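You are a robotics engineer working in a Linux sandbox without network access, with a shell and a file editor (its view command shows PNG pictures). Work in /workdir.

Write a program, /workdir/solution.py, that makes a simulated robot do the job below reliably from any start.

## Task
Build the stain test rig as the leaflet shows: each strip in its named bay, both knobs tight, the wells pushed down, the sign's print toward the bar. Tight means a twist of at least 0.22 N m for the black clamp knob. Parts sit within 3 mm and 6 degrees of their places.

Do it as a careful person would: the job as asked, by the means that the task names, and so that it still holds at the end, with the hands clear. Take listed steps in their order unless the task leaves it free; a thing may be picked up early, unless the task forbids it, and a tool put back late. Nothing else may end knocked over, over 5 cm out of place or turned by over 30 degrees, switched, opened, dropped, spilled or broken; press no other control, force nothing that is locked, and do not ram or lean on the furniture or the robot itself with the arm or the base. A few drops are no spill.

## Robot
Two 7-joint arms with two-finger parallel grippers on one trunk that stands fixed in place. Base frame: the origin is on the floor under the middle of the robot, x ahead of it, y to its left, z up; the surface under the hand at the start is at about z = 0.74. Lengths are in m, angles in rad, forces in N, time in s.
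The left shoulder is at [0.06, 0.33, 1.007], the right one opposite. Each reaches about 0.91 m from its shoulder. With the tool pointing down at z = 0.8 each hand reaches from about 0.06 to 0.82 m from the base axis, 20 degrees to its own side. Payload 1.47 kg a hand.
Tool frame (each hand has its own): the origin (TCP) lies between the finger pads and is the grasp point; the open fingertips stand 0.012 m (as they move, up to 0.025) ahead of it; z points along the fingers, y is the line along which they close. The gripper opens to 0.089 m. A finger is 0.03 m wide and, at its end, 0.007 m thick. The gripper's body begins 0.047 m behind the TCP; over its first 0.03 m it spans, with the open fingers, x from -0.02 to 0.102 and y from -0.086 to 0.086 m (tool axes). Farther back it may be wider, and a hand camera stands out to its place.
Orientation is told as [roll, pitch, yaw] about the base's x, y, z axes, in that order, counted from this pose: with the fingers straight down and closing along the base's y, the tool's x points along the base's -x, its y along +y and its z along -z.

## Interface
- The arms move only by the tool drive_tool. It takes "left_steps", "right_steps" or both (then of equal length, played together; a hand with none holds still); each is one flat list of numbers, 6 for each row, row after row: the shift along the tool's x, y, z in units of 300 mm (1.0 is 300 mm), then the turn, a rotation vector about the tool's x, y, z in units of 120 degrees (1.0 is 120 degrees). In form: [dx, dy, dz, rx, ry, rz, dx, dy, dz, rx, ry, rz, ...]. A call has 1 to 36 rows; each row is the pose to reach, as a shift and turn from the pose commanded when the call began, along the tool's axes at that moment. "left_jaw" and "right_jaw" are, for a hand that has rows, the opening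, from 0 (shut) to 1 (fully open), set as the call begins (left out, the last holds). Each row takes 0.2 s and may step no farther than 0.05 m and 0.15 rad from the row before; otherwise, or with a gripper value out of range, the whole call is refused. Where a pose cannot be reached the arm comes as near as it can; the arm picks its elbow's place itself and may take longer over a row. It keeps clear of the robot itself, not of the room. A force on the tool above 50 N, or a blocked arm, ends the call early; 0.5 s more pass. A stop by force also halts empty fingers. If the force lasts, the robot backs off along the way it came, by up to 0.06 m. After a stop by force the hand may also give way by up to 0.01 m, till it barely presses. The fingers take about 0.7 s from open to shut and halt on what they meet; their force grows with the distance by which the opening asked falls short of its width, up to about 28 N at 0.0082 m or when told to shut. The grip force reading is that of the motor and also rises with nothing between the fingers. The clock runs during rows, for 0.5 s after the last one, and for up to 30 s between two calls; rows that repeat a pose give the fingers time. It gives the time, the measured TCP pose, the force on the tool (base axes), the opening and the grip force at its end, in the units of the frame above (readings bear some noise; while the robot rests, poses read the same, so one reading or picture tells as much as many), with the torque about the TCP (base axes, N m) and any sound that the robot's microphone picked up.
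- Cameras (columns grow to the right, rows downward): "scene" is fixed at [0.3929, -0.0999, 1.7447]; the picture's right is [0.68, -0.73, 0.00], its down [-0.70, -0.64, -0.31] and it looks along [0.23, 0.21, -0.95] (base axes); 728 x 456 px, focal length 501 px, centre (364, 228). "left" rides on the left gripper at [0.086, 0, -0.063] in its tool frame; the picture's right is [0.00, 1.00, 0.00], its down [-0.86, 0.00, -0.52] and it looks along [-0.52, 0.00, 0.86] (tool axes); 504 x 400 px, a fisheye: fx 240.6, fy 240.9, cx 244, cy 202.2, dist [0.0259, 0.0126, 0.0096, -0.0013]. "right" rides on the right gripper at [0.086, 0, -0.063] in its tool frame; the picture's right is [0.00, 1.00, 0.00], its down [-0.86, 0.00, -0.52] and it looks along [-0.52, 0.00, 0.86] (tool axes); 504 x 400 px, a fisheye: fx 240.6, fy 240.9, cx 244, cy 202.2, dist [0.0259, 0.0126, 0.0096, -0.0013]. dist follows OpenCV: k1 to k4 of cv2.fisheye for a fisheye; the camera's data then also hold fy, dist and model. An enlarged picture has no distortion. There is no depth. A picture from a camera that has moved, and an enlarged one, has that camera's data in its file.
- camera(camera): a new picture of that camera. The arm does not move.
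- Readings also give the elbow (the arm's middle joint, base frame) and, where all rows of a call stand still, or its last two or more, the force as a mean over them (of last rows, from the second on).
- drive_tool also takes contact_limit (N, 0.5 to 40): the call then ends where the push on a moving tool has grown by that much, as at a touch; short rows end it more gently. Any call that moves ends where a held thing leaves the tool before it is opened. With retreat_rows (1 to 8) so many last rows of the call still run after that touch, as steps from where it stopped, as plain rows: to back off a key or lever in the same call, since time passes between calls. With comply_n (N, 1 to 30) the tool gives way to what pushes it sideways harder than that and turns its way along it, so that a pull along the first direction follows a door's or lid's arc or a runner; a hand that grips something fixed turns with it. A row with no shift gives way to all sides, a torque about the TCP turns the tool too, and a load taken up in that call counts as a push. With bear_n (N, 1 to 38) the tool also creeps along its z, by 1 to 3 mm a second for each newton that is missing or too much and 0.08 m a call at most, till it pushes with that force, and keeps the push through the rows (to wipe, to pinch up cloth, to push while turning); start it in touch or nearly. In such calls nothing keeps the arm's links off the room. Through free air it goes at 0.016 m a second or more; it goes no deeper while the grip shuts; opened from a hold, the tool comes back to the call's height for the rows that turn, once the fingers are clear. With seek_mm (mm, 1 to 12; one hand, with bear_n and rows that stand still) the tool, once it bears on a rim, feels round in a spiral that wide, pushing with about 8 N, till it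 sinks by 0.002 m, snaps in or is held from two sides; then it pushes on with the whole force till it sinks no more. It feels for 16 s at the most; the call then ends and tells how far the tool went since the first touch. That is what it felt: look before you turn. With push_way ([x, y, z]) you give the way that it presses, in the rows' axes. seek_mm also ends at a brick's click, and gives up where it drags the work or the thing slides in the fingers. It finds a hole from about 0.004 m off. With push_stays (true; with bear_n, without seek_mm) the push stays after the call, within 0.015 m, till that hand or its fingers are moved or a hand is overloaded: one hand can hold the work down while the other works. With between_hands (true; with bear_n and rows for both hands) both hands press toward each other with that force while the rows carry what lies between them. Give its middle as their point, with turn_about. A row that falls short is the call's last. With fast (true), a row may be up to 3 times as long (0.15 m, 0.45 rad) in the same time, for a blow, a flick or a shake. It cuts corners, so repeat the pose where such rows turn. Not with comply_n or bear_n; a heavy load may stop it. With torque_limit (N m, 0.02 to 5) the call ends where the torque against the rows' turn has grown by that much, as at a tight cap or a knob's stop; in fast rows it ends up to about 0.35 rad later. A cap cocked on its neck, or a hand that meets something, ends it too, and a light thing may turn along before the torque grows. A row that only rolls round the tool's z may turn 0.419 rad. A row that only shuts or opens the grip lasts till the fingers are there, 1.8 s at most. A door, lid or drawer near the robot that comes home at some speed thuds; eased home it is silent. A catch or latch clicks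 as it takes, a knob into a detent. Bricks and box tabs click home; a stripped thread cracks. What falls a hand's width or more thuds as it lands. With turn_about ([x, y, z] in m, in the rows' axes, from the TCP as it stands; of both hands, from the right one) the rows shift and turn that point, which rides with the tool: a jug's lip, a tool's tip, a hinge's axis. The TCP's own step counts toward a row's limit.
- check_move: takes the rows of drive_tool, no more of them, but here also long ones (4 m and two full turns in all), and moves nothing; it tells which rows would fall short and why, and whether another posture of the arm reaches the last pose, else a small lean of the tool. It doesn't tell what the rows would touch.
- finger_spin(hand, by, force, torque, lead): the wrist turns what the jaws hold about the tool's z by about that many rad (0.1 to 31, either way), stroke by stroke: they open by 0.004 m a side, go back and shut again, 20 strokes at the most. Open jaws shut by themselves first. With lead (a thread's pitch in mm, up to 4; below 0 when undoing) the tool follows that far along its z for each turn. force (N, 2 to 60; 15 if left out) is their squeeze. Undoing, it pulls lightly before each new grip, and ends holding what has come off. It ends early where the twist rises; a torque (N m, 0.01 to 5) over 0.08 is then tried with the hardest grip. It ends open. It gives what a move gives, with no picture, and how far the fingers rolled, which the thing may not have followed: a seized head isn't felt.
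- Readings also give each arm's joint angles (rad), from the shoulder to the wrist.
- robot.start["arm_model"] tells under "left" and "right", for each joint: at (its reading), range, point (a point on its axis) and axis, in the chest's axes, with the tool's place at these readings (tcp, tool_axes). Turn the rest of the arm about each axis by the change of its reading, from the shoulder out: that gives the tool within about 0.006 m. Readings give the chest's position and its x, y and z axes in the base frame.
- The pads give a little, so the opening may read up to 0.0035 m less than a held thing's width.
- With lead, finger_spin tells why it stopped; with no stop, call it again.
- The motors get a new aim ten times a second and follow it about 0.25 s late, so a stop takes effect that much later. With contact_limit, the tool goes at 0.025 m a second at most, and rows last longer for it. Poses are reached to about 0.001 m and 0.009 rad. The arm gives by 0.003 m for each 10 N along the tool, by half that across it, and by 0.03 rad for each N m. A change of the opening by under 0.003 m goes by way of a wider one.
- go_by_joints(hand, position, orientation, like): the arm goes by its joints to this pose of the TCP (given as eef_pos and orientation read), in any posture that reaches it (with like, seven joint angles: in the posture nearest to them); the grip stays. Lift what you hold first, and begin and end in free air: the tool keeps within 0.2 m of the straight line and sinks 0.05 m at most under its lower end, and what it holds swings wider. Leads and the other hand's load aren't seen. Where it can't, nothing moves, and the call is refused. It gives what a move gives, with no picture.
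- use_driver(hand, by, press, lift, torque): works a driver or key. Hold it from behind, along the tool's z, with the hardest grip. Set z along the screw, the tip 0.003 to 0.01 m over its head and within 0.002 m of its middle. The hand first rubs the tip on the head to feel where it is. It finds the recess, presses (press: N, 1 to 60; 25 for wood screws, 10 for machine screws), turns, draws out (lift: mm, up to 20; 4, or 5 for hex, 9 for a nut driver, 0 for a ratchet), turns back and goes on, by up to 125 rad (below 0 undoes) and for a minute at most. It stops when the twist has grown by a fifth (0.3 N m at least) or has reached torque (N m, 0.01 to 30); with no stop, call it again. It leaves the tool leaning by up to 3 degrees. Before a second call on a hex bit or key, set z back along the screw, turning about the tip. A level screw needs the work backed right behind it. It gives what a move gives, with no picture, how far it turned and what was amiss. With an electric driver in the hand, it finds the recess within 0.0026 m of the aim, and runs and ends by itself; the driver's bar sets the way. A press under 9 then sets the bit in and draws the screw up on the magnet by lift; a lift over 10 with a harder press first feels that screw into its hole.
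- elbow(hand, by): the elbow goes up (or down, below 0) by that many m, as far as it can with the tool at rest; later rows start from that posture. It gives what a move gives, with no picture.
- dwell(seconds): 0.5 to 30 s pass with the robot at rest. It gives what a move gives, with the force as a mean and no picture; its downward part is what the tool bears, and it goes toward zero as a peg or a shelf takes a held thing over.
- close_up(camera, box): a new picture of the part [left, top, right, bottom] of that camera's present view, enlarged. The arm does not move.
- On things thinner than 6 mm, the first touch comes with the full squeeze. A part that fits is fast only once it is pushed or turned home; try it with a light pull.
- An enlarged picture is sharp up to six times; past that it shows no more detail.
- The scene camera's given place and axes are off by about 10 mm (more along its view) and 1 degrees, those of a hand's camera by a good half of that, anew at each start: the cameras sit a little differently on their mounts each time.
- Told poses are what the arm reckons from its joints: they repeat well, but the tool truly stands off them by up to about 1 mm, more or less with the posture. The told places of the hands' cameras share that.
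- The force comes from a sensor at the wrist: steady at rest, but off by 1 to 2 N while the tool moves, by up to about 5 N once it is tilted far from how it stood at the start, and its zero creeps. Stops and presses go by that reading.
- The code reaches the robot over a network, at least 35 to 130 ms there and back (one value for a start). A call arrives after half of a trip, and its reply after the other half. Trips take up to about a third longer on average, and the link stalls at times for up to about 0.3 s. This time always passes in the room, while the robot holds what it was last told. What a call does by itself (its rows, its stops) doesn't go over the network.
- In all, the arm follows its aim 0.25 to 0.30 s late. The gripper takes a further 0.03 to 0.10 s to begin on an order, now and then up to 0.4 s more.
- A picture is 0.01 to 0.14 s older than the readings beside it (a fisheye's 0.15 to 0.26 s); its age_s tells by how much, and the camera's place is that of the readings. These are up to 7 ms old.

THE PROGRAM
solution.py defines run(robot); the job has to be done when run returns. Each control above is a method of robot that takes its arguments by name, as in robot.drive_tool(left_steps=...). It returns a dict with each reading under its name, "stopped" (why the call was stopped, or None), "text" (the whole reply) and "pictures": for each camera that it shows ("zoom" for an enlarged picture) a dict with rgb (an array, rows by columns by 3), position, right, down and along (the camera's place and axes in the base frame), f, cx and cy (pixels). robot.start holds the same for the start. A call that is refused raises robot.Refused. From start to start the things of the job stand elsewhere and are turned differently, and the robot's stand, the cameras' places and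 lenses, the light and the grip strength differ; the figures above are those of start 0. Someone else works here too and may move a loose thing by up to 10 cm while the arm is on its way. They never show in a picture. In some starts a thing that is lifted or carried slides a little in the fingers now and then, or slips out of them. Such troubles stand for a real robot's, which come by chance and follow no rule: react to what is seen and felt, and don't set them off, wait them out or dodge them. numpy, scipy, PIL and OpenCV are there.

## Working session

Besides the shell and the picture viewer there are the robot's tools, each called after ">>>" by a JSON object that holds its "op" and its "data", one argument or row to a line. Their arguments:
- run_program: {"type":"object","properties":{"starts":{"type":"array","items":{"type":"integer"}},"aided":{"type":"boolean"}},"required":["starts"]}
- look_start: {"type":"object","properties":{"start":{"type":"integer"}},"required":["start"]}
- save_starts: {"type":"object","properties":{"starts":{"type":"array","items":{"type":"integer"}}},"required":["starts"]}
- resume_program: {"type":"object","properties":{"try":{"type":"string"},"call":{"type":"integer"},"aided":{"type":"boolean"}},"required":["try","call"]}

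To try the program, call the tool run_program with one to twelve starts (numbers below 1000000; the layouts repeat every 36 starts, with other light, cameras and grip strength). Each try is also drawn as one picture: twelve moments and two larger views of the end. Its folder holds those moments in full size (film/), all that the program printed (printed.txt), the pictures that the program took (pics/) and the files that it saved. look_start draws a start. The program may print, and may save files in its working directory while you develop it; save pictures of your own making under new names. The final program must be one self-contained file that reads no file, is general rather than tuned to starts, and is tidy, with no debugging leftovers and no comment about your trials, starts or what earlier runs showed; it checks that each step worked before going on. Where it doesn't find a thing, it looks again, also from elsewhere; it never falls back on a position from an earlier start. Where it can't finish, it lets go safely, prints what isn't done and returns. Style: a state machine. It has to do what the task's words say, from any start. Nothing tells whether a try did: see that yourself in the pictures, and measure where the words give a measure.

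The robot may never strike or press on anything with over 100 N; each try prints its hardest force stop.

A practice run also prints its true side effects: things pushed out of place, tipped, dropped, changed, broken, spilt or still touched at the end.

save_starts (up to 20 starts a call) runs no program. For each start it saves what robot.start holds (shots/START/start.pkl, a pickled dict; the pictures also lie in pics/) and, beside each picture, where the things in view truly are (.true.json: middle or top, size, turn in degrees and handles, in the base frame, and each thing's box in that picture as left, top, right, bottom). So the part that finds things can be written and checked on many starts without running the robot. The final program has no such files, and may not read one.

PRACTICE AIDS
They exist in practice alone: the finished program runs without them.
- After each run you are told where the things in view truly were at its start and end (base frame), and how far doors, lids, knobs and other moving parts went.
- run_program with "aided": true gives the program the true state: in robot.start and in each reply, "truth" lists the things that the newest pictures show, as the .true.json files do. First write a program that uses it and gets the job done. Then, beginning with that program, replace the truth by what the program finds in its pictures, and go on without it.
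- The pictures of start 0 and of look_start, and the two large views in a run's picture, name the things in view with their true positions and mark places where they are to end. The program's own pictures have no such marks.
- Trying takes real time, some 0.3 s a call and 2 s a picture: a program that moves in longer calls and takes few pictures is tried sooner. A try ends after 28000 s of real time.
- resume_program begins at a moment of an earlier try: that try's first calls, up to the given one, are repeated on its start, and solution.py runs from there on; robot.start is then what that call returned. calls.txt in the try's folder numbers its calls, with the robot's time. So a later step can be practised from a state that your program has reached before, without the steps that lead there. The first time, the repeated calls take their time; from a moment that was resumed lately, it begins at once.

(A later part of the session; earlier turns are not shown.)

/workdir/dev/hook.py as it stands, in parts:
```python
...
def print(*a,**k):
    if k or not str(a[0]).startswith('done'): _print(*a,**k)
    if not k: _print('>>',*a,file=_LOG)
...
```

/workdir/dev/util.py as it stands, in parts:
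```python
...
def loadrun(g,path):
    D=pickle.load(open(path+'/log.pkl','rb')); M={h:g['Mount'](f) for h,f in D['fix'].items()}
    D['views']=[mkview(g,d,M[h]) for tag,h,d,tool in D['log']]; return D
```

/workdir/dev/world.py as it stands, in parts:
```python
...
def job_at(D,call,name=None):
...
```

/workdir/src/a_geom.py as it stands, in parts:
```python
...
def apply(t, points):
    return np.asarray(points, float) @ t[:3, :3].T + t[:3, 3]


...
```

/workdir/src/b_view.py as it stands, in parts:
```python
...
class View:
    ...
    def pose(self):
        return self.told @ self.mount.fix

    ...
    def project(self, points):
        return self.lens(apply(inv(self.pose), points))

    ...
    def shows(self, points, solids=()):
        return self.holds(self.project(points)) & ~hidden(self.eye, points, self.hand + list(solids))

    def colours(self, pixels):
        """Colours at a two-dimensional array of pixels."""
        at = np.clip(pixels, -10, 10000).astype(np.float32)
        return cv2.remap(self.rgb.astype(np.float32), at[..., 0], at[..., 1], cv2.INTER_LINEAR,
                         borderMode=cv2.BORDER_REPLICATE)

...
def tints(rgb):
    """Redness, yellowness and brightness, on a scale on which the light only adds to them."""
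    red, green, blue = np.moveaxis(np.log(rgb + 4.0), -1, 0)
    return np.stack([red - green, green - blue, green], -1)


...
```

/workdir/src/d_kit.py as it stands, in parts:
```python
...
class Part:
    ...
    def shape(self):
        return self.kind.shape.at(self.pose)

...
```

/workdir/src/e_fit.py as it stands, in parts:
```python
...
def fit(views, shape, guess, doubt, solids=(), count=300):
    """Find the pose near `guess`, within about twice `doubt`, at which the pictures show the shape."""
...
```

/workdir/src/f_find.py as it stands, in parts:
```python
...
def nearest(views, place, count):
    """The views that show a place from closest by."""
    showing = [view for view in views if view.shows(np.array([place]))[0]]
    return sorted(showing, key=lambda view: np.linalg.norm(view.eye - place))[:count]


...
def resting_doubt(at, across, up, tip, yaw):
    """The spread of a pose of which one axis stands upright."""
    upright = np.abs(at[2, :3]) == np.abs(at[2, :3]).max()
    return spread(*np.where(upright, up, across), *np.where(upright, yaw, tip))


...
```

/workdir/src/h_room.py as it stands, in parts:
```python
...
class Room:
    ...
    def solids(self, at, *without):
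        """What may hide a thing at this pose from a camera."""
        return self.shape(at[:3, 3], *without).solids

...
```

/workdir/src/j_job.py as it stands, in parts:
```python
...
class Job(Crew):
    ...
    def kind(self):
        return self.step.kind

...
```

```bash
cd /workdir && cat src/j_job.py
```

```text
# ------------------------------------------------------------------ looking

class Crew:
    """The two arms, of which one works while the other is parked, and their ways of looking at things."""

    def __init__(self, robot):
        link = Link(robot)
        self.room = Room()
        self.arms = [Arm(link, side, self.room) for side in ("left", "right")]

    @property
    def arm(self):
        return self.arms[0]

    def use(self, arm):
        self.arms.sort(key=lambda other: other is not arm)
        self.arms[1].park()

    def use_nearest(self, place):
        self.use(min(self.arms, key=lambda arm: np.linalg.norm(place - arm.shoulder) + 0.1 * (arm is not self.arm)))

    def visit(self, stations):
        """Go to those of the stations that can be reached, and yield at each."""
        for station in stations:
            if station is not None and self.arm.can_hover(station):
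                try:
                    self.arm.travel(station, FULL_OPEN)
                except NoWay:
                    continue
                yield

    def go_round(self, place, height):
        rolls = (-2.1, 0, 2.1) if self.arm.roll_of(self.arm.aim) < 0 else (2.1, 0, -2.1)
        return self.visit(self.arm.station(place, height, roll) for roll in rolls)

    def views_round(self, place, height):
        return [self.arm.look() for _ in self.go_round(place, height)]

    def close_view(self, kind, *poses):
        box = corners(np.minimum(kind.size + 0.016, 0.3))
        return self.arm.look(np.vstack([apply(at, box) for at in poses]))

    def close_views_round(self, part):
        """Enlarged views of a part from several sides, and whole ones from the same places."""
        self.use_nearest(part.pose[:3, 3])
        views = [view for _ in self.go_round(part.pose[:3, 3], 0.08 + part.kind.size.max() / 4)
                 for view in (self.close_view(part.kind, part.pose), self.arm.look())]
        return views[::2], views[1::2]

    def face(self, kind, at):
        """Go where the camera looks at the front (-y) of a part."""
        stations = [self.arm.station(at[:3, 3], kind.size[2] / 2 + 0.07, roll) for roll in np.linspace(-2.7, 2.7, 13)]
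        stations = [t for t in stations if t is not None]
        for _ in self.visit(sorted(stations, key=lambda t: unit((inv(at) @ t @ self.arm.camera)[:3, 3])[1])):
            return
        raise Trouble(f"there is no place from which to see the {kind.name}")

    def sweep(self, arm, x, yaw):
        """Views of this arm's half of the table."""
        self.use(arm)
        side = np.sign(arm.shoulder[1])
        axes = rot(Z * side * yaw) @ TOOL_DOWN @ rot(Y * 10 * DEG)
        views = [arm.look() for _ in self.visit(pose((x, side * y, 1.0), axes) for y in (0.08, 0.26))]
        if side > 0 and views:
            self.room.wall_y = find_wall(views)
        last = pose((x, min(side * 0.45, self.room.wall_y - 0.24), 0.97), axes)
        return views + [arm.look() for _ in self.visit([last])]

    def calibrate(self, arm, height):
        self.use(arm)
        middle = self.room.rig[:3, 3]
        views = self.views_round(middle, height)
        views += [arm.look() for _ in self.visit([pose(0.12 * unit((arm.shoulder - middle) * (1, 1, 0))) @ arm.aim])]
        found = fit_mount(views, self.room.rig) if views else Fit(self.room.rig)
        if found.support < 0.75:
            arm.mount.fix = pose()
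            raise Trouble(f"the {arm.side} camera's pictures of the rig do not agree")
        arm.mount.calibrated = True
        self.room.move_rig(found.pose)

    def refit_rig(self, views):
        """The rig's pose as these pictures show it, if they show enough of it."""
        room, found = self.room, Fit(self.room.rig)
        for doubt in (1.5, 5):
            if found.support < 0.75:
                found = max(fit(views, RIG_SHAPE, room.rig, spread(doubt, doubt, 0.6, 0.15, 0.15, doubt / 3),
                                room.solids(room.rig, room.fixtures[BASE]), 900),
                            found, key=lambda option: option.support + 0.05 * (option is found))
        if found.seen <= 0.05:
            return room.rig
        if found.support < 0.5:
            raise Trouble("the rig is not where it was")
        room.move_rig(found.pose)
        return found.pose


# ------------------------------------------------------------------ the job

TIGHT = 0.28                    # N m that a knob must resist, with a margin over the 0.22 that is asked
FIRM = 0.36                     # N m with which it is done up
KNOB_TRAVEL = 8.4 * MM          # a knob drops over its stud until it stands this far above the bar
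PROUD = 2.6 * MM                # a part that stops this far short of its place has not gone in
TOUCH = 4.0                     # N
PUSH = 10.0                     # N
PATIENCE = 24                   # setbacks in one step before it is given up


@dataclass(eq=False)
class Step:
    """One part's place on the rig, and the part once it is there."""
    name: str
    kind: Kind
    place: np.ndarray
    part: Part = None
    setbacks: int = 0


def leaflet_steps():
    bar_top = STRIP[2] + BAR[2]
    return ([Step(f"{name} strip in its bay", STRIPS[name], shift(x, ROW_Y, STRIP[2] / 2))
             for name, x in BAY_X.items()]
            + [Step("clamp bar on the studs", CLAMP_BAR, shift(0, ROW_Y, bar_top - BAR[2] / 2))]
            + [Step(f"knob {n} tight", CLAMP_KNOB, shift(x, ROW_Y, bar_top + KNOB[2] / 2))
               for n, x in enumerate(STUD_X, 1)]
            + [Step(f"well down on the {name} strip", STAIN_WELL, shift(x, ROW_Y, STRIP[2] + WELL[2] / 2))
               for name, x in BAY_X.items()]
            + [Step("sign in its slot, print toward the bar", TEST_SIGN, shift(0, SLOT_Y, SIGN[2] / 2))])


class State(Enum):
    SURVEY = auto()         # look over the whole table
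    CHOOSE = auto()         # take the leaflet's next step and plan its move
    SEARCH = auto()         # look for a lost part, one stretch of the table at a time
    EXAMINE = auto()        # see from close by how a part lies
    APPROACH = auto()       # go over the part and see that it is still there
    GRASP = auto()
    SET_DOWN = auto()       # put the part on a free spot, for a better grip
    CARRY = auto()
    SEAT = auto()           # line the part up with its place and lower it in
    TIGHTEN = auto()
    CHECK = auto()          # see that the part sits as it should
    INSPECT = auto()        # see that all of them still do
    RECOVER = auto()        # empty the hand after a trouble
    FINISH = auto()         # clear the hands and report
    END = auto()


class Job(Crew):
    """The state machine. Each state is the method of its name, which returns the next state."""

    def __init__(self, robot):
        super().__init__(robot)
        self.steps = leaflet_steps()
        self.step = self.steps[0]
        self.part = self.move = None
        self.relaying = False
        self.misses = 0
        self.viewpoints = itertools.cycle([(0.58, 90 * DEG, 0.15), (0.46, 60 * DEG, 0.16), (0.64, 115 * DEG, 0.14)])
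        self.last_seen = shift(0.5, 0, TABLE_Z)
        self.lookouts, self.mistaken = [], []

    def run(self):
        state = State.SURVEY
        while state is not State.END:
            try:
                state = getattr(self, state.name.lower())()
            except Trouble as trouble:
                print(f"{self.step.name}, {state.name.lower()}: {trouble}")
                self.step.setbacks += 1
                state = State.RECOVER
            if self.step.setbacks >= PATIENCE and state is not State.END:
                state = State.FINISH

    @property
    def kind(self):
        return self.step.kind

    @property
    def goal(self):
        return self.room.rig @ self.step.place

    # measuring

    def measure_hold(self, view):
        """See how the part sits in the fingers, in which it may have slid."""
        arm = self.arm
        across = np.abs(arm.load.pose[1, :3]) > 0.7
        found = Fit(None)
        for slide in (1.5, 6, 12):
            doubt = spread(*np.where(across, 0.7, min(slide, 7)), *np.where(across, slide, 0.3))
            found = max(fit([view], self.kind.shape, arm.tool @ arm.load.pose, doubt),
                        found, key=lambda option: option.support + 0.03 * (option is found))
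        if found.support < 0.4 or not self.holding():
            raise Trouble(f"the {self.kind.name} does not sit in the fingers as it did")
        self.part.pose, arm.load.pose = found.pose, inv(arm.tool) @ found.pose

    def line_up(self):
        """Measure the held part and its place in the same pictures; returns the pose to set it at."""
        views = [self.close_view(self.kind, self.arm.tool @ self.arm.load.pose, self.goal), self.arm.look()]
        self.measure_hold(views[0])
        rig = self.refit_rig(views)
        if self.kind is STAIN_WELL:
            bar = next(step for step in self.steps if step.kind is CLAMP_BAR)
            holes = fit(views, CLAMP_BAR.shape, rig @ bar.place, spread(1, 1, 0.6, 0.1, 0.1, 0.3),
                        self.room.solids(rig, bar.part), 1200)
            if holes.support > 0.6:
                rig = holes.pose @ inv(bar.place)
        goal = level(*(rig @ self.step.place)[:3, 3], yaw_of(rig))
        return min((goal @ twin for twin in self.kind.twins),
                   key=lambda end: np.linalg.norm(rotvec(inv(end) @ self.part.pose)))

    def seated(self, part, goal, views):
        """The pose at which the pictures show the part in its place, or None."""
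        kind = part.kind
        tip = min(2.5, 0.15 / kind.size.max())
        found = fit(views, kind.shape, goal, spread(1.2, 1.2, 2.5, tip, tip, 10 if kind.round else 1),
                    self.room.solids(goal, part), 500)
        return found.pose if found.support > 0.45 and in_place(kind, found.pose, goal) else None

    # handling

    def holding(self):
        if self.arm.load is None:
            return False
        width = self.move.width
        least = max(width - 0.008, 0.4 * width) if self.move.square else 0.4 * self.kind.size.min()
        return least < self.arm.opening < width + 0.008

    def let_go(self):
        self.part.pose = self.arm.tool @ self.arm.load.pose
        self.arm.load = None
        self.arm.jaws(self.arm.opening + RELEASE)

    def put_down(self, end):
        arm = self.arm
        tool = end @ inv(arm.load.pose)
        arm.travel(arm.cruising(tool))
        if not arm.touch(shift(z=STRAIGHT_DOWN) @ tool, TOUCH):
            arm.touch(shift(z=-8 * MM) @ tool, TOUCH)
        self.let_go()
        arm.rise(0.07)

    def forget(self):
        """Take the part as lost, so that it is looked for afresh."""
        self.room.parts.remove(self.part)
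        self.last_seen, self.part = self.part.pose, None
        self.lookouts, self.mistaken = self.room.lookouts(self.last_seen), []

    def done(self):
        self.part.pose, self.part.built_in = self.goal, True
        self.step.part, self.part = self.part, None
        print(f"done: {self.step.name}")

    # states

    def survey(self):
        room, (x, yaw, height) = self.room, next(self.viewpoints)
        views = [view for arm in list(self.arms) for view in self.sweep(arm, x, yaw)]
        found = find_rig(views, room.built_in())
        if found.support < 0.6:
            raise Trouble("the rig's base is not in sight")
        room.move_rig(found.pose)
        for arm in list(self.arms):
            if not arm.mount.calibrated:
                room.map_bounds(views)
                self.calibrate(arm, height)
        room.map_bounds(views)
        room.find_laid_out(views)
        room.map_clutter(views, room.table)
        self.lookouts = room.lookouts(self.last_seen)
        return State.CHOOSE

    def choose(self):
        self.part = None
        if all(step.part for step in self.steps):
            return State.INSPECT
        self.step = next(step for step in self.steps if not step.part)
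        kind, goal = self.kind, self.goal
        for self.part in sorted(self.room.loose(kind), key=lambda part: apart(part.pose, goal)):
            at = self.part.pose
            if not self.part.sure:
                return State.EXAMINE
            if kind is CLAMP_KNOB and in_place(kind, at, shift(z=KNOB_TRAVEL / 2) @ goal, 7 * MM, 12 * DEG):
                return State.TIGHTEN
            if in_place(kind, at, goal, 2 * MM, 3 * DEG):
                self.done()
                return State.CHOOSE
            planner = Planner(self.arms, self.room, self.part)
            final = planner.final_move(at, goal)
            self.move, self.relaying = final or planner.relay_move(goal) or planner.pinch_move(), not final
            if self.move:
                return State.APPROACH
        if not self.part and self.lookouts:
            return State.SEARCH
        self.step.setbacks += PATIENCE // 4
        raise Trouble(f"no grip on the {kind.name} is within reach" if self.part else f"no {kind.name} is in sight")

    def search(self):
        room, place = self.room, self.lookouts[0]
        self.use_nearest(place)
        views, area = self.views_round(place, 0.19), room.table & room.around(place, SEARCH_RADIUS)
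        if views and area.any():
            if apart(room.rig, pose(place)) < SEARCH_RADIUS:
                self.refit_rig(views)
            guesses = [at for at in (self.last_seen, self.goal) if apart(at, pose(place)) < SEARCH_RADIUS]
            for found in find_fallen(views, self.kind, room.shape(place), room.floor(area), guesses):
                if found.support > 0.5 and all(apart(found.pose, at) > 0.012 for at in self.mistaken):
                    self.part = Part(self.kind, found.pose, sure=False)
                    room.parts.append(self.part)
                    return State.EXAMINE
        self.lookouts.pop(0)
        return State.CHOOSE

    def examine(self):
        room, part, kind = self.room, self.part, self.kind
        enlarged, whole = self.close_views_round(part)
        found = pin_down(enlarged, kind, part.pose, room.solids(part.pose, part))
        if found.support < 0.6 or not has_colour(whole, kind, found.pose):
            room.parts.remove(part)
            self.mistaken.append(part.pose)
            return State.CHOOSE
        part.pose, part.sure = found.pose, True
        room.note_holder(part)
        room.map_clutter(whole, room.table & room.around(part.pose[:3, 3], 0.15))
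        return State.CHOOSE

    def approach(self):
        move, part, kind = self.move, self.part, self.kind
        self.use(move.arm)
        if kind is TEST_SIGN:
            self.face(kind, part.pose)
        else:
            self.arm.travel(self.arm.raised(move.start @ move.hold, 0.075), move.opening)
        views, solids = [self.close_view(kind, move.start)], self.room.solids(move.start, part)
        doubt = resting_doubt(move.start, 3, 0.6, 2 if kind is TEST_SIGN else 0.3, 0.25 / kind.size.max())
        found = fit(views, kind.shape, move.start, doubt, solids, 400)
        if found.support < 0.55:
            raise Trouble(f"the {kind.name} is not where it was seen")
        part.pose, move.start = right_way_round(views, kind, found.pose, solids), found.pose
        if not in_place(kind, part.pose, move.start):
            self.step.setbacks += 1
            return State.EXAMINE
        return State.GRASP

    def grasp(self):
        arm, move = self.arm, self.move
        tool = move.start @ move.hold
        if self.kind is TEST_SIGN:
            arm.travel(arm.raised(tool, 0.06), move.opening)
        arm.glide(arm.raised(tool, 0.06))
        if arm.drive([arm.raised(tool, up) for up in np.r_[np.linspace(0.056, 0, 15), 0]], contact_limit=TOUCH):
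            raise Trouble("the fingers met something on their way down")
        arm.jaws(0)
        held = inv(arm.tool) @ move.start
        held[1, 3] = inv(move.hold)[1, 3]
        arm.load = Part(self.kind, held)
        if not self.holding():
            raise Trouble(f"the fingers closed to {arm.opening / MM:.0f} mm")
        if arm.rise(STRAIGHT_DOWN, 5 * MM, contact_limit=2 * PUSH):
            self.let_go()
            raise Trouble(f"the {self.kind.name} is stuck")
        self.misses = 0
        return State.SET_DOWN if self.relaying else State.CARRY

    def set_down(self):
        if self.move.square:
            self.measure_hold(self.close_view(self.kind, self.arm.tool @ self.arm.load.pose))
        self.put_down(self.move.end)
        self.step.setbacks += 1
        self.forget()
        return State.SEARCH

    def carry(self):
        self.arm.travel(self.arm.cruising(self.move.end @ self.move.hold))
        self.move.end = self.line_up()
        return State.SEAT

    def seat(self):
        arm, kind = self.arm, self.kind
        tool = self.move.end @ inv(arm.load.pose)
        if clearance(arm, tool, arm.opening + RELEASE / 2, self.room.points(tool[:3, 3], self.part)) < MM:
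            raise Trouble(f"the {kind.name} has slid so far that the hand has no room")
        hover = shift(z=kind.entry + 0.012) @ tool
        arm.glide(shift(z=max(0.0, (arm.aim - hover)[2, 3])) @ hover)
        if arm.touch(hover, TOUCH):
            raise Trouble(f"the {kind.name} met something above its place")
        self.move.end = self.line_up()
        stop = KNOB_TRAVEL if kind is CLAMP_KNOB else 0.0
        tool = shift(z=stop) @ self.move.end @ inv(arm.load.pose)
        arm.glide(shift(z=kind.entry - stop + 5 * MM) @ tool, step=4 * MM)
        arm.touch(shift(z=-4 * MM) @ tool, TOUCH, 2 * MM)
        if (arm.tool - tool)[2, 3] > PROUD:
            arm.seek(PUSH)
        if (arm.tool - tool)[2, 3] > PROUD:
            arm.rise(max(4 * MM, (hover - arm.aim)[2, 3]), 4 * MM)
            self.misses += 1
            if self.misses == 5:
                raise Trouble(f"the {kind.name} does not go in")
            return State.SEAT
        if kind in (STAIN_WELL, TEST_SIGN):
            arm.touch(shift(z=-5 * MM) @ arm.aim, PUSH, MM)
        self.let_go()
        arm.rise(0.07)
        return State.TIGHTEN if kind is CLAMP_KNOB else State.CHECK

    def tighten(self):
        place = self.goal[:3, 3] + (KNOB_TRAVEL + 2 * MM - KNOB[2] / 2 + tip_depth(KNOB[0])) * Z
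        if self.arm.posture(self.arm.pose_at(place + STRAIGHT_DOWN * Z, 0)) is None:
            self.use(self.arms[1])
        arm = self.arm
        tool = arm.pose_at(place, np.clip(arm.roll_of(arm.aim), -2.5, 2.5))
        arm.travel(arm.raised(tool, STRAIGHT_DOWN), KNOB[0] + 0.016)
        if arm.touch(tool, TOUCH):
            raise Trouble("the fingers met something on their way down")
        total, tight = 0.0, False
        while not tight:
            if total * THREAD_PITCH / (2 * np.pi) > 1.5 * KNOB_TRAVEL:
                raise Trouble("the knob turns without getting tight")
            arm.glide(tool)
            rolled, tight = arm.spin(15, TIGHT)
            total += max(rolled, 3)
        arm.spin(0.5, FIRM)
        if not arm.spin(1.0, TIGHT)[1]:
            raise Trouble("the knob has not stayed tight")
        arm.rise(0.07)
        return State.CHECK

    def check(self):
        part, kind = self.part, self.kind
        if kind is TEST_SIGN:
            self.face(kind, self.goal)
        part.pose = self.goal
        views = [self.close_view(kind, self.goal), self.arm.look()]
        at = self.seated(part, self.refit_rig(views) @ self.step.place, views[:1])
        if at is None or not in_place(kind, at, right_way_round(views[:1], kind, at, self.room.solids(at, part))):
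            raise Trouble(f"the {kind.name} does not sit as it should")
        self.done()
        return State.CHOOSE

    def inspect(self):
        views = [self.close_view(BASE, shift(z=0.02) @ self.room.rig) for _ in self.go_round(self.room.rig[:3, 3], 0.17)]
        self.refit_rig(views)
        doubtful = [step for step in self.steps if self.seated(step.part, step.part.pose, views) is None
                    and self.seated(step.part, step.part.pose, self.close_views_round(step.part)[0]) is None]
        for step in doubtful:
            step.part.built_in = step.part.sure = False
            step.part, step.setbacks = None, step.setbacks + PATIENCE // 4
        clamped = any(step.kind in (CLAMP_BAR, *STRIPS.values()) for step in doubtful)
        return State.CHOOSE if doubtful and not clamped else State.FINISH

    def recover(self):
        if self.holding():
            end = Planner(self.arms, self.room, self.part).put_aside(self.arm)
            self.put_down(self.move.start if end is None else end)
        elif self.arm.load is not None:
            self.let_go()
        if self.part is None:
            return State.SURVEY
        self.forget()
        return State.SEARCH

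    def finish(self):
        for clear_up in (self.recover, self.arms[0].park, self.arms[1].park):
            try:
                clear_up()
            except Trouble as trouble:
                print(f"while clearing the hands: {trouble}")
        left = [step.name for step in self.steps if step.part is None]
        print("Not done: " + "; ".join(left) if left else "The rig is built.")
        return State.END


def run(robot):
    Job(robot).run()
```

```bash
cd /workdir && cat dev/hook.py dev/rlib.py dev/world.py dev/util.py dev/ed.py dev/sum.py dev/x11.py; cat last.sh
```

```text
# ---- dev hook
import pickle,time,sys,copy,traceback
np.set_printoptions(precision=4,suppress=True,linewidth=220)
_LOG=open('trace.txt','w'); _VIEWS=[]; _J=[]; _STATES=[]; _N=[0]
def _w(*a): print(*a,file=_LOG,flush=True)
_print=print
def print(*a,**k):
    if k or not str(a[0]).startswith('done'): _print(*a,**k)
    if not k: _print('>>',*a,file=_LOG)
_look=Arm.look
def _look2(self,points=None):
    v=_look(self,points); v.n=len(_VIEWS); d={k:x for k,x in v.__dict__.items() if k not in('mount','likenesses')}
    d['rgb']=cv2.imencode('.png',v.rgb)[1]; _VIEWS.append((sys._getframe(2).f_code.co_name,self.side,d,self.tool)); return v
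Arm.look=_look2
_fit=fit
def fit(views,shape,guess,doubt,solids=(),count=300):
    f=_fit(views,shape,guess,doubt,solids,count); fr=sys._getframe(1)
    while fr.f_code.co_name.startswith('<'): fr=fr.f_back
    if 'self' in fr.f_locals and isinstance(fr.f_locals['self'],Job) or fr.f_code.co_name=='pin_down':
        d=inv(guess)@f.pose; n=[k.name for k in NEEDED if k.shape is shape]
        _w('    fit',fr.f_code.co_name,n[0] if n else 'rig','v',[v.n for v in views],'sup %.2f seen %.2f'%(f.support,f.seen),(d[:3,3]*1e3).round(1),(rotvec(d)/DEG).round(1))
    return f
def _P(t): return '%s%d/%d'%(t[:3,3].round(3),yaw_of(t)/DEG,tilt_of(t)/DEG)
_ff=find_fallen
def find_fallen(*a):
    r=_ff(*a); _w('    fallen',*['%.2f%s'%(f.support,_P(f.pose)) for f in r[:3]]); return r
_call=Link.call
def _call2(self,control,**a):
    r=_call(self,control,**a); _N[0]+=1
    if r.get('stopped') or r.get('heard') or control=='finger_spin':
        h=_J[0].arm.side; _w('    call',_N[0],control,'t',r.get('clock'),str(r.get('stopped'))[:70],'HEARD %s'%r['heard'] if r.get('heard') else '',r.get('fingers rolled',''),r.get(h+'_eef_pos'),r.get(h+'_wrist_force'),r.get(h+'_grip_width'))
    return r
Link.call=_call2
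def _wrap(name):
    f=getattr(Job,name)
    def g(self):
        _J[:]=[self]; t=time.process_time(); room=self.room; _w(name.upper(),'call',_N[0],'view',len(_VIEWS),self.arm.side,self.arm.tool[:3,3],self.arm.opening)
        _STATES.append((name,_N[0],len(_VIEWS),dict(wall=room.wall_y,fixtures=[(k.name,p.pose) for k,p in room.fixtures.items()],parts=[(p.kind.name,p.pose,p.built_in,p.sure) for p in room.parts],part=room.parts.index(self.part) if self.part in room.parts else None,side=self.arm.side,maps=np.packbits([room.table,room.bare,room.clutter]) if name in('choose','search') else None,last=self.last_seen,lookouts=list(self.lookouts),step=self.steps.index(self.step),truth=self.arm.link.readings.get('truth'),load=self.arm.load and self.arm.load.pose,tool=self.arm.tool)))
        r=f(self)
        if name=='survey': _w('    wall %.3f'%room.wall_y,'rig',_P(room.rig),*[p.kind.name[:5]+_P(p.pose)+'?'*(not p.sure) for p in room.parts if not p.built_in],'cpu %.0f'%(time.process_time()-t))
        if name=='examine': _w('    ->',_P(self.part.pose),'sure' if self.part.sure and self.part in room.parts else 'MISTAKEN')
        if name=='choose' and r is State.APPROACH: m=self.move; _w('    plan',m.arm.side,('relay' if m.square else 'pinch') if self.relaying else '','slants %.0f %.0f'%(slant(m.start@m.hold)/DEG,slant(m.end@m.hold)/DEG),'open %.0f cost %.2f'%(m.opening*1e3,m.cost),_P(m.start),_P(m.end),'cpu %.1f'%(time.process_time()-t))
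        return r
    setattr(Job,name,g)
for _s in State:
    if _s is not State.END: _wrap(_s.name.lower())
def _dump(j,robot): pickle.dump(dict(log=_VIEWS,states=_STATES,start={k:v for k,v in robot.start.items()},truth=None,fix={a.side:a.mount.fix for a in j.arms}),open('log.pkl','wb'))
def run(robot):
    j=Job(robot)
    try: j.run()
    finally: _dump(j,robot)

# ---- dev: restore a Job from a logged run
def restore(robot,path,call):
    D=pickle.load(open('/workdir/runs/'+path+'/log.pkl','rb'))
    class R:
        def __getattr__(s,k): return getattr(robot,k)
    r=R(); r.start=D['start']; j=Job(r); _J[:]=[j]
    link=j.arm.link; link.call('dwell',seconds=0.5)
    for a in j.arms: a.aim=a.tool; a.mount.fix=D['fix'][a.side]; a.mount.calibrated=True
    S=[s for s in D['states'] if s[1]<=call]; d=S[-1][3]; room=j.room
    K={k.name:k for k in [*NEEDED,BASE,LEAFLET,BAR_REST,SIGN_STAND]}
    room.wall_y=d['wall']; room.fixtures={K[n]:Part(K[n],p) for n,p in d['fixtures']}
    room.parts=[Part(K[n],*p) for n,*p in d['parts']]
    m=[s[3]['maps'] for s in S if s[3]['maps'] is not None][-1]
    room.table,room.bare,room.clutter=np.unpackbits(m)[:3*room.bare.size].reshape(3,*room.bare.shape).astype(bool)
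    j.arms.sort(key=lambda a:a.side!=d['side']); j.last_seen=d['last']; j.lookouts=d['lookouts']
    for st in j.steps:
        for p in room.parts:
            if p.built_in and p.kind is st.kind and apart(p.pose,room.rig@st.place)<.01: st.part=p
    j.step=j.steps[d['step']]; j.part=None if d['part'] is None else room.parts[d['part']]
    return j
def until(j,state,stop):
    while state not in stop: state=getattr(j,state.name.lower())()
    return state
def show(a,tag):
    R=a.link.readings
    ex=[l for l in R['text'].split('\n') if not l.startswith(('left','right','chest','clock','taken')) and 'times;' not in l]
    print(tag,'t',R['clock'],a.tool[:3,3],'F',a.read('wrist_force'),'w',a.opening,*[e[:260] for e in ex])
def tr(a,n): print('   true',[(t['centre'],t['yaw'],t.get('tilt')) for t in a.link.readings['truth'] if n in t['name']])
from util import *
import types,time
g=load_src('abcdefghij'); globals().update({k:v for k,v in g.items() if k not in('grid','__name__','__builtins__')})
K={k.name:k for k in [*NEEDED,BASE,LEAFLET,BAR_REST,SIGN_STAND]}
def job_at(D,call,name=None):
    j=Job(types.SimpleNamespace(start=D['start']))
    S=[s for s in D['states'] if s[1]<=call]
    while name and S[-1][0]!=name: S.pop()
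    d=S[-1][3]; room=j.room
    room.wall_y=d['wall']; room.fixtures={K[n]:Part(K[n],p) for n,p in d['fixtures']}
    room.parts=[Part(K[n],*p) for n,*p in d['parts']]
    m=[s[3]['maps'] for s in S if s[3]['maps'] is not None][-1]
    room.table,room.bare,room.clutter=np.unpackbits(m)[:3*room.bare.size].reshape(3,*room.bare.shape).astype(bool)
    j.arms.sort(key=lambda a:a.side!=d['side'])
    j.step=j.steps[d['step']]; j.part=None if d['part'] is None else room.parts[d['part']]
    return j
def P(t): return '%s%d/%d'%(t[:3,3].round(3),yaw_of(t)/DEG,tilt_of(t)/DEG)
import sys,json,pickle,glob,os
sys.path.insert(0,'/workdir/dev')
import numpy as np, cv2
from PIL import Image
np.set_printoptions(precision=4,suppress=True,linewidth=170)
def load_src(names):
    g={}
    exec(''.join(open(f).read() for n in names for f in sorted(glob.glob(f'/workdir/src/{n}_*.py'))),g)
    return g
def pic(path):
    d=json.load(open(path.replace('.png','.json'))); d['rgb']=np.asarray(Image.open(path).convert('RGB')); return d
def ortho(v,T,xr,yr,res,z=0.0):
    """x to the right, y up, in frame T"""
    xs=np.arange(xr[0],xr[1],res); ys=np.arange(yr[1],yr[0],-res)
    G=np.stack(list(np.meshgrid(xs,ys))+[np.full((len(ys),len(xs)),z)],-1)
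    uv=v.project(G@T[:3,:3].T+T[:3,3]).astype(np.float32)
    return cv2.remap(v.rgb,uv[...,0],uv[...,1],cv2.INTER_CUBIC)
def save(a,name,gain=1.0):
    if gain!=1: a=(255*(a/255.)**(1/gain)).astype('uint8')
    Image.fromarray(a).save('/workdir/view/'+name+'.png')
def grid(ims,cols):
    h=max(i.shape[0] for i in ims); w=max(i.shape[1] for i in ims)
    M=np.zeros((h*((len(ims)+cols-1)//cols),w*cols,3),'uint8')
    for k,i in enumerate(ims): M[h*(k//cols):h*(k//cols)+i.shape[0],w*(k%cols):w*(k%cols)+i.shape[1]]=i if i.ndim==3 else i[...,None]
    return M
def overlay(g,v,shape,T,sc=1,gain=1.3,col=(0,255,0),im=None,n=500,solids=()):
    if im is None: im=cv2.resize((255*(v.rgb/255.)**(1/gain)).astype('uint8'),None,fx=sc,fy=sc,interpolation=cv2.INTER_CUBIC)
    P=g['apply'](T,shape.outline(g['apply'](g['inv'](T),v.eye),n)[0])
    P=P[v.shows(P,shape.at(T).solids+list(solids))]
    for p in v.project(P):
        x,y=((p+.5)*sc).astype(int); im[y,x]=col
    return im
def mkview(g,d,mount):
    v=g['View'].__new__(g['View']); v.__dict__.update({k:x for k,x in d.items() if k not in('tint','clear')}); v.mount=mount; v.likenesses={}
    if v.rgb.ndim<3: v.rgb=cv2.imdecode(v.rgb,cv2.IMREAD_UNCHANGED)
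    return v
def loadlog(g,path):
    D=pickle.load(open(path+'/log.pkl','rb')); M={h:g['Mount'](f) for h,f in D['fix'].items()}
    return [(tag,h,mkview(g,d,M[h]),tool) for tag,h,d,tool in D['log']],D['truth']
def loadrun(g,path):
    D=pickle.load(open(path+'/log.pkl','rb')); M={h:g['Mount'](f) for h,f in D['fix'].items()}
    D['views']=[mkview(g,d,M[h]) for tag,h,d,tool in D['log']]; return D
def sub(path,*pairs):
    path='/workdir/'+path; s=open(path).read()
    for a,b in zip(pairs[::2],pairs[1::2]):
        assert s.count(a)==1,(path,a,s.count(a))
        s=s.replace(a,b)
    open(path,'w').write(s)
def cut(path,start,end,new):
    path='/workdir/'+path; s=open(path).read(); assert s.count(start)==1,(start,s.count(start)); i=s.index(start); j=s.index(end,i+1) if end else len(s)
    open(path,'w').write(s[:i]+new+s[j:])
import sys,glob,re,collections
for p in sorted((p for a in sys.argv[1:] for p in glob.glob(f'/workdir/runs/{a}*')),key=lambda p:(p[:18],int(p.split('start')[1]))):
    try: L=open(p+'/trace.txt').read().split('\n')
    except FileNotFoundError: continue
    o=[];n=0;sp=[];ex=''
    for l in L:
        if l.startswith('SEAT'): n+=1
        if l.startswith('SEARCH'): ex+='s'
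        if l.startswith('SURVEY'): ex+='V'
        if 'MISTAKEN' in l: ex+='m'
        if l.startswith('    plan'): ex+=l.split()[1][0].upper()+('y' if 'relay' in l else 'p' if 'pinch' in l else '')
        if 'finger_spin' in l and l.startswith('    call'): m=re.search(r' (-?[\d.]+) \[',l); sp.append('%.1f%s'%(float(m[1]),'*' if 'twist' in l else ''))
        if l.startswith('>> done'):
            o.append(l.split()[2][:2]+':'+ex+str(n)+('(%.0f '%sum(float(s.strip('*')) for s in sp[:-2])+' '.join(sp[-2:])+')' if sp else '')); n=0; sp=[]; ex=''
    print(p.split('/')[-1],*o,ex)

def run(robot):
    j=restore(robot,'017_start8',48); dice=np.random.default_rng(1); out=[]
    for arm in list(j.arms):
        j.use(arm); n=0
        while n<110:
            s=np.sign(arm.shoulder[1]); place=np.array([dice.uniform(.27,.7),s*dice.uniform(-.2,.36),.9]); a=dice.uniform(-np.pi,np.pi); sl=dice.uniform(15,75)*DEG
            t=arm.cruising(arm.pose_at(place,dice.uniform(-2.8,2.8),(np.sin(sl)*np.cos(a),np.sin(sl)*np.sin(a),-np.cos(sl))))
            if not arm.can_hover(t): continue
            n+=1; q=arm.posture(t,arm.read('joint angles')); res='ok'; why=''
            try: arm.travel(t)
            except Trouble as e:
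                res=str(e)
                if 'refused' in res:
                    st=inv(arm.aim)@t; why=arm.link.robot.check_move(**{arm.side+'_steps':[float(v) for v in np.r_[st[:3,3]/.3,rotvec(st)/(120*DEG)]]})['text']
            out.append((arm.side,t,q,arm.read('joint angles'),res,why))
    pickle.dump(out,open('out.pkl','wb')); print(sum(o[4]=='ok' for o in out),len(out))
cat $(ls -d /workdir/runs/* | tail -1)/printed.txt
```

```bash
cd /workdir && cat dev/v6.py dev/drops.py dev/f1.py dev/x9.py; python dev/sum.py 017_start6 | head -60
```

```text
from util import *
g=load_src('abcdefghi'); globals().update({k:v for k,v in g.items() if k not in('grid','__name__','__builtins__')})
D=loadrun(g,'runs/017_start6'); V=D['views']; d=[x for x in D['states'] if x[1]==309][0][3]
at=[p for n,p,*_ in d['parts'] if n=='sign'][0]; kind=TEST_SIGN; F=dict(d['fixtures'])
solids=SIGN_STAND.shape.at(F["sign's stand"]).solids
for l in kind.badge.lookalikes:
    t=at@l; o=[]
    for n in (78,80,82):
        view=V[n]; hiding, points = solids + kind.shape.at(t).solids, apply(t, kind.badge.points)
        on, off = view.colours_at(points, hiding), view.colours_at(apply(t, kind.badge.beside), hiding)
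        o.append((len(on),len(off),round(float((tints(on).mean(0) - tints(off).mean(0)) @ kind.badge.tone),2) if len(on) and len(off) else None))
    print(round(yaw_of(t)/DEG),round(tilt_of(t)/DEG),len(points),o)
    if tilt_of(t)<.2 and yaw_of(t)<0: true=t
ims=[ortho(V[n],true@shift(0,-.0015)@turn(X*np.pi/2),(-.045,.045),(-.035,.035),.0002) for n in (78,82)]
for im in ims:
    for z in (3,11,21,27): im[int((35-z)*5),::3]=(0,0,255)
save(grid(ims,2),'a1')
from util import *
def drops(g,runs=None):
    for path in sorted(glob.glob('/workdir/runs/014_start*'),key=lambda p:int(p.split('start')[1])):
        s=int(path.split('start')[1])
        if runs and s not in runs: continue
        D=loadrun(g,path); seen=[]; D['fallen']=[]
        for i,d in enumerate(D['drops']):
            key=d['kind'].split()[0]+' test' if 'strip' in d['kind'] else d['kind']
            c=[t for t in d['truth'] if key in t['name']]
            known=[p[:3,3] for n,p,b in d['parts'] if n==d['kind']]+[p for n,p in seen if n==d['kind']]
            c=[t for t in c if all(np.linalg.norm(t['centre']-p)>.012 for p in known)]
            c=sorted(c,key=lambda t:np.linalg.norm(t['centre']-d['place']))
            t=c[0] if c and np.linalg.norm(c[0]['centre'][:2]-d['place'][:2])<.22 else None
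            if t: seen.append((d['kind'],np.array(t['centre'])))
            yield f'{s}.{i}',D,d,[D['views'][n] for n in d['views']],t
def crop(v,c,r,n=130,im=None,sc=1):
    p=v.project(np.array(c,float)); h=max(12,int(r*v.focal[0]/np.linalg.norm(v.eye-c)))
    if im is None: im=(255*(v.rgb/255.)**(1/1.4)).astype('uint8')
    return cv2.resize(cv2.getRectSubPix(im,(2*h*sc,2*h*sc),tuple(((p+.5)*sc-.5).tolist())),(n,n),interpolation=cv2.INTER_AREA if 2*h*sc>n else cv2.INTER_CUBIC)
if __name__=='__main__':
    g=load_src('abcdef'); ims=[]
    for name,D,d,V,t in drops(g):
        if not t: continue
        v=(g['nearest'](V,np.array(t['centre']),1) or V)[0]
        im=crop(v,t['centre'],max(t['size'])*.6+.025); cv2.putText(im,name,(2,12),0,.45,(0,255,0)); ims.append(im)
    save(grid(ims,10),'a1')
from drops import *
import time
g=load_src('abcdef'); globals().update({k:v for k,v in g.items() if k not in('grid','__name__','__builtins__')}); K={k.name:k for k in NEEDED}; ims=[]
for name,D,d,V,t in drops(g,[int(a) for a in sys.argv[2:]]):
    kind=K[d['kind']]
    first=[s for s in D['states'] if s[0]=='choose'][0][3]
    things=[Part(K[n],p) for n,p,b in d['parts']]+[Part(BASE,d['rig'])]+D['fallen']+[Part(K[n].holder,level(*p[:2,3],TABLE_Z,yaw_of(p))) for n,p,b in first['parts'] if K[n].holder]
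    known=together(p.shape for p in things if np.linalg.norm(p.pose[:3,3]-d['place'])<.35)
    G=flat_grid(d['place'][:2]-.2,d['place'][:2]+.2,CELL,TABLE_Z); P=np.vstack([p.skin for p in things]); c=np.rint((P[:,:2]-G[0,0,:2])/CELL).astype(int); ok=((c>=0)&(c<G.shape[:2])).all(1)
    H=G[...,2].copy(); np.maximum.at(H,tuple(c[ok].T),P[ok,2]); G[...,2]=ndimage.grey_dilation(H,5)
    floor=G[(np.linalg.norm(G[...,:2]-d['place'][:2],axis=-1)<.2)&(G[...,0]<.82)]
    t0=time.time(); ps=fallen_poses(V,kind,known,floor,6); t1=time.time()
    tip=min(6,.2/kind.size.max())
    fs=[fit(V,kind.shape,p,spread(1.5,1.5,1.5,tip,tip,tip),known.solids,200) for p in ps]
    colour=(kind.colour[0],tuple(1.7*np.array(kind.colour[1])))
    ls=[likeness(V,colour,apply(f.pose,.8*kind.skin)).mean() for f in fs]
    k=int(np.argmax([f.support*min(l,.6)*min(f.seen,.6) for f,l in zip(fs,ls)])); f=fs[k]
    e=lambda f:np.linalg.norm(f.pose[:3,3]-t['centre'])*1e3 if t else 999
    print(name,kind.name[:5],'%.1fs'%(t1-t0),'k',k,'err %.1f tilt %.0f/%s sup %.2f seen %.2f like %.2f'%(e(f),tilt_of(f.pose)/DEG,t and t['tilt'],f.support,f.seen,ls[k]),'| false',max([(round(x.support,2),round(float(l),2)) for x,l in zip(fs,ls) if e(x)>15],default=''),flush=True)
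    if e(f)<10: D['fallen'].append(Part(kind,f.pose))
    c=t['centre'] if t else f.pose[:3,3]; v=(nearest(V,np.array(c),1) or V)[0]
    im=crop(v,c,kind.size.max()*.6+.02,im=overlay(g,v,kind.shape,f.pose,sc=2,n=900),sc=2); cv2.putText(im,name,(2,12),0,.45,(255,0,255)); ims.append(im)
save(grid(ims,10),sys.argv[1])
def run(robot):
    j=Job(robot); room=j.room; drops=[]
    seed=int(abs(robot.start['left_eef_pos'][0])*1e4); dice=np.random.default_rng(seed)
    def truth(): return [dict(t) for t in j.arm.link.readings['truth']]
    def shoot(kind,how):
        a=j.arm; place=np.r_[a.tool[:2,3]+dice.normal(0,.025,2),TABLE_Z]; a.load=None; a.jaws(FULL_OPEN)
        if j.part in room.parts: room.parts.remove(j.part)
        vs=j.views_round(place,.17); T=truth()
        drops.append(dict(kind=kind.name,views=[v.n for v in vs],place=place,truth=T,rig=room.rig,parts=[(p.kind.name,p.pose,p.built_in) for p in room.parts]))
        key=kind.name.split()[0] if 'strip' in kind.name else kind.name
        c=[t for t in T if key in t['name'] and 'rest' not in t['name'] and 'stand' not in t['name']]
        c=sorted(c,key=lambda t:np.linalg.norm(np.array(t['centre'])-place))[:1]
        _w('DROP',kind.name,how,[(apply(inv(room.rig),t['centre']).round(3),t['tilt'],round(float(np.linalg.norm(t['centre'][:2]-place[:2])),3)) for t in c]); return c
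    try:
        j.survey()
        build=[0,2,3,4,4,4][seed%6]; _w('build',build)
        for n,step in enumerate(j.steps):
            c=None
            try:
                st=j.choose()
                if j.relaying and n<build:
                    j.approach(); j.grasp(); j.set_down(); j.search(); j.choose()
                try: j.approach(); j.grasp()
                except Trouble as e:
                    if j.arm.load is not None and 'left the tool' in str(e): raise
                    j.recover(); j.search(); j.choose(); j.approach(); j.grasp()
                if n<build:
                    st=j.carry()
                    while st is State.SEAT: st=j.seat()
                    j.check(); continue
                a=j.arm; end=a.cruising(j.move.end@j.move.hold); s=dice.uniform(.55,1.05) if step.kind is not TEST_SIGN else dice.uniform(.25,.9)
                a.travel(a.cruising(a.aim))
                q0=a.read('joint angles'); q1=a.posture(end,q0); t=a.forward(q0+(q1-q0)*min(s,1))[0]
                a.travel(a.cruising(shift(z=-.03)@t)); a.jaws(FULL_OPEN); c=shoot(step.kind,'let go')
            except Trouble as e:
                _w('trouble',e)
                try: c=shoot(step.kind,'trouble')
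                except Trouble as e: _w('trouble2',e)
            step.part=True
        if c and abs(c[0]['tilt']-90)<3 and c[0]['centre'][2]<.745:
            a=j.arm; a.travel(a.pose_at(np.array(c[0]['centre'])+Z*.09,0)); v=j.close_view(TEST_SIGN,pose(c[0]['centre'])@turn(X*1.57)); _w('flat sign view',v.n,c)
            vs=[a.look()]; m,at=identify(vs,TEST_SIGN,np.r_[c[0]['centre'][:2],TABLE_Z],[TEST_SIGN.rests[1]],[])
            at=fit([v],TEST_SIGN.shape,at,resting_doubt(at,2,.3,.2,2)).pose
            tools=[pose(np.r_[at[:2,3],TABLE_Z+tip_depth(.08)+1.5*MM],np.column_stack([cross(s*at[:3,0],-Z),s*at[:3,0],-Z])) for s in (1,-1)]
            tool=min(tools,key=lambda t:abs(a.roll_of(t))); u,_,vt=np.linalg.svd(tool[:3,:3]); tool[:3,:3]=u@vt
            a.travel(shift(z=.03)@tool); a.touch(tool,4); a.jaws(0); show(a,'edge grip'); a.rise(.03); show(a,'lifted'); a.look(); tr(a,'sign'); a.touch(tool,4); a.jaws(FULL_OPEN); a.rise(.08)
    except Trouble as e: _w('END',e)
    finally: pickle.dump(dict(log=_VIEWS,states=_STATES,start={k:v for k,v in robot.start.items()},truth=None,drops=drops,fix={a.side:a.mount.fix for a in j.arms}),open('log.pkl','wb'))
017_start6 pl:VL1 pi:L1 co:L1 cl:R1 kn:R1(38 0.0* 0.0*) kn:R1(38 0.0* 0.0*) we:R1 we:R1 we:R1 LLysLsLsLsLsLsLsLsLsLsLsLysRsRsRsRsRsRsRsRsRsRsR
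```

```bash
cd /workdir && cat > dev/v8.py <<'EOF'
from world import *
def ev(views,kind,at,solids):
    out=[]
    for l in kind.badge.lookalikes:
        t=at@l; total=0; cs=[]
        hiding, pairs = solids + kind.shape.at(t).solids, apply(t, [kind.badge.points, kind.badge.beside])
        for view in views:
            seen = view.shows(pairs, hiding).all(0)
            if seen.mean() > 0.2:
                on, off = tints(view.colours(view.project(pairs[:, seen])))
                contrast = np.maximum((on - off) @ kind.badge.tone, 0).mean()
                area = np.sqrt(abs(np.linalg.det(np.cov(view.project(pairs[0]).T))))
                total += (min(contrast, 1.0) - 0.2) * area * seen.mean(); cs.append('%.2f'%contrast)
        out.append('%5.0f(%s)'%(total,','.join(cs)))
    return ' '.join(out)
for path in sorted(glob.glob('runs/015*')+glob.glob('runs/017*')):
    D=loadrun(g,path); V=D['views']; S=D['states']; print(path); n={}
    for k,(name,call,vi,d) in enumerate(S[:-1]):
        if name not in('survey','approach','check','examine'): continue
        j=job_at(D,S[k+1][1]); 
        if name=='survey':
            for p in j.room.parts:
                if p.kind.name==sys.argv[1]:
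                    vs=nearest(V[vi:vi+6],p.pose[:3,3],4); print('  survey',ev(vs,p.kind,p.pose,j.room.solids(p.pose,p)))
            continue
        j=job_at(D,call,name); p=j.part
        if p is None or p.kind.name!=sys.argv[1]: continue
        n[name]=n.get(name,0)+1
        if n[name]>2: continue
        at=j.goal if name=='check' else p.pose
        vs=V[vi:S[k+1][2]][::2]; sol=j.room.solids(at,p)
        f=fit(vs,p.kind.shape,at,resting_doubt(at,3,.6,2,.25/p.kind.size.max()),sol,400)
        print('  ',name,'%.2f'%f.support,ev(vs,p.kind,f.pose,sol))
EOF
cd /workdir && python dev/v8.py sign
```

```text
runs/015_start0
  survey     9(0.75,0.25,0.13)     0()     0()    -4(0.03,0.03,0.05)
   approach 1.00   298(2.05)     0()     0()   -18(0.06)
   check 1.00   303(3.01)     0()     0()   -19(0.06)
runs/015_start1
  survey    23(1.12,0.67)     0()     0()    -2(0.06,0.05)
   approach 1.00   323(2.29)     0()     0()   -15(0.05)
   check 1.00   310(2.94)     0()     0()   -16(0.08)
runs/015_start2
  survey    41(1.38,1.25,1.15)     0()     0()    -4(0.04,0.04,0.05)
   approach 1.00   382(2.52)     0()     0()   -24(0.06)
   check 1.00   312(3.00)     0()     0()   -17(0.07)
runs/017_start10
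  survey     3(0.37,0.28,0.10)     0()     0()    -3(0.03,0.03,0.03)
   approach 1.00   310(2.01)     0()     0()   -16(0.04)
   check 1.00   369(2.74)     0()     0()   -25(0.06)
runs/017_start11Traceback (most recent call last):
  File "/workdir/dev/v8.py", line 20, in <module>
    j=job_at(D,S[k+1][1]);
  File "/workdir/dev/world.py", line 12, in job_at
    m=[s[3]['maps'] for s in S if s[3]['maps'] is not None][-1]
      ~~~~~~~~~~~~~~~~~~~~~~~~~~~~~~~~~~~~~~~~~~~~~~~~~~~~~^^^^
IndexError: list index out of range
```

```bash
cd /workdir && python dev/v8.py knob
```

```text
runs/015_start0
  survey     0()    -6(0.01,0.01)
  survey     0()    -5(0.02,0.01)
   approach 0.94     0()  -195(0.02)
   check 0.85     0()  -192(0.02)
   approach 0.98     0()  -204(0.02)
   check 0.85     0()  -126(0.02)
runs/015_start1
  survey     0()    -7(0.01,0.01,0.01)
  survey     0()    -5(0.02,0.01,0.01)
   approach 0.92     0()  -189(0.03)
   check 0.86     0()  -188(0.03)
   approach 0.91     0()  -200(0.02)
   check 0.87     0()  -136(0.02)
runs/015_start2
  survey     0()    -6(0.01,0.01,0.01)
  survey     0()    -8(0.02,0.01,0.01)
   approach 0.95     0()  -223(0.01)
   check 0.85     0()  -145(0.02)
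   approach 0.90     0()  -216(0.01)
   check 0.80     0()  -136(0.02)
runs/017_start10
  survey     0()    -6(0.01,0.01,0.01)
  survey     0()    -7(0.02,0.01,0.01)
   approach 0.94     0()  -219(0.00)
   check 0.84     0()  -139(0.01)
   approach 0.98     0()  -208(0.01)
   check 0.81     0()  -136(0.01)
runs/017_start11Traceback (most recent call last):
  File "/workdir/dev/v8.py", line 20, in <module>
    j=job_at(D,S[k+1][1]);
  File "/workdir/dev/world.py", line 12, in job_at
    m=[s[3]['maps'] for s in S if s[3]['maps'] is not None][-1]
      ~~~~~~~~~~~~~~~~~~~~~~~~~~~~~~~~~~~~~~~~~~~~~~~~~~~~~^^^^
IndexError: list index out of range
```

```bash
cd /workdir && sed -i "s/        j=job_at(D,S\[k+1\]\[1\]); /        if name=='survey' and S[k+1][0]!='choose': continue\n        j=job_at(D,S[k+1][1])/" dev/v8.py && python dev/v8.py sign | tail -n +17; python dev/v8.py knob | tail -n +29 | grep -v survey
```

```text
runs/017_start11
  survey    12(0.89,0.19)     0()     0()    -2(0.02,0.04)
runs/017_start4
  survey    13(0.63,0.67,0.47)     0()     0()    -3(0.05,0.04,0.03)
   approach 1.00   315(2.27)     0()     0()   -18(0.03)
   check 1.00   321(2.53)     0()     0()   -18(0.08)
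runs/017_start5
  survey    16(0.94,0.31,0.12)     0()     0()    -4(0.02,0.03,0.03)
   approach 1.00   293(2.11)     0()     0()   -15(0.02)
   check 1.00   294(2.87)     0()     0()   -21(0.04)
runs/017_start6
  survey     0()     0(0.28,0.18,0.11)    -1(0.06,0.07,0.05)     0()
   approach 0.96   -59(0.03)     0()     0()   -18(0.11)
   examine 0.83    -3(0.18)   -27(0.02,0.05)   348(1.46,0.89)   -59(0.03)
   approach 0.97   -16(0.13)     0()     0()   -61(0.03)
   examine 0.79   233(0.23,1.52)   -52(0.06)   -76(0.02)   -65(0.03,0.03)
runs/017_start7
  survey     6(0.49,0.33,0.25)     0()     0()    -4(0.04,0.04,0.03)
   approach 1.00   338(2.36)     0()     0()   -17(0.04)
   check 1.00   347(1.92)     0()     0()    -9(0.14)
runs/017_start8
  survey    12(0.75,0.47)     0()     0()    -3(0.04,0.04)
   approach 1.00   292(1.93)     0()     0()   -14(0.04)
   check 1.00   377(2.94)     0()     0()   -25(0.06)
runs/017_start9
  survey    27(1.04,1.31,0.78)     0()     0()    -4(0.05,0.05,0.03)
   approach 1.00   333(2.36)     0()     0()   -17(0.06)
   check 1.00   316(2.86)     0()     0()   -17(0.08)
runs/017_start11
runs/017_start4
   approach 0.98     0()  -191(0.03)
   check 0.87     0()  -131(0.03)
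   approach 0.97     0()  -213(0.01)
   check 0.85     0()  -179(0.03)
runs/017_start5
   approach 0.89     0()  -151(0.08)
   examine 0.97     0()  -325(0.00,0.00,0.01)
   approach 0.81     0()  -313(0.01)
   check 0.83     0()  -129(0.02)
   check 0.85     0()  -140(0.02)
runs/017_start6
   approach 0.97     0()  -206(0.02)
   check 0.86     0()  -135(0.02)
   approach 0.95     0()  -205(0.02)
   check 0.82     0()  -133(0.03)
runs/017_start7
   approach 0.94     0()  -205(0.02)
   check 0.86     0()  -168(0.05)
   approach 0.96     0()  -208(0.01)
   check 0.90     0()  -132(0.02)
runs/017_start8
   approach 0.96     0()  -181(0.02)
   check 0.83     0()  -112(0.04)
   approach 0.90     0()  -165(0.06)
   check 0.76     0()  -110(0.03)
runs/017_start9
   approach 0.94     0()  -205(0.02)
   check 0.85     0()  -196(0.03)
   approach 0.99     0()  -204(0.02)
   check 0.84     0()  -133(0.03)
```

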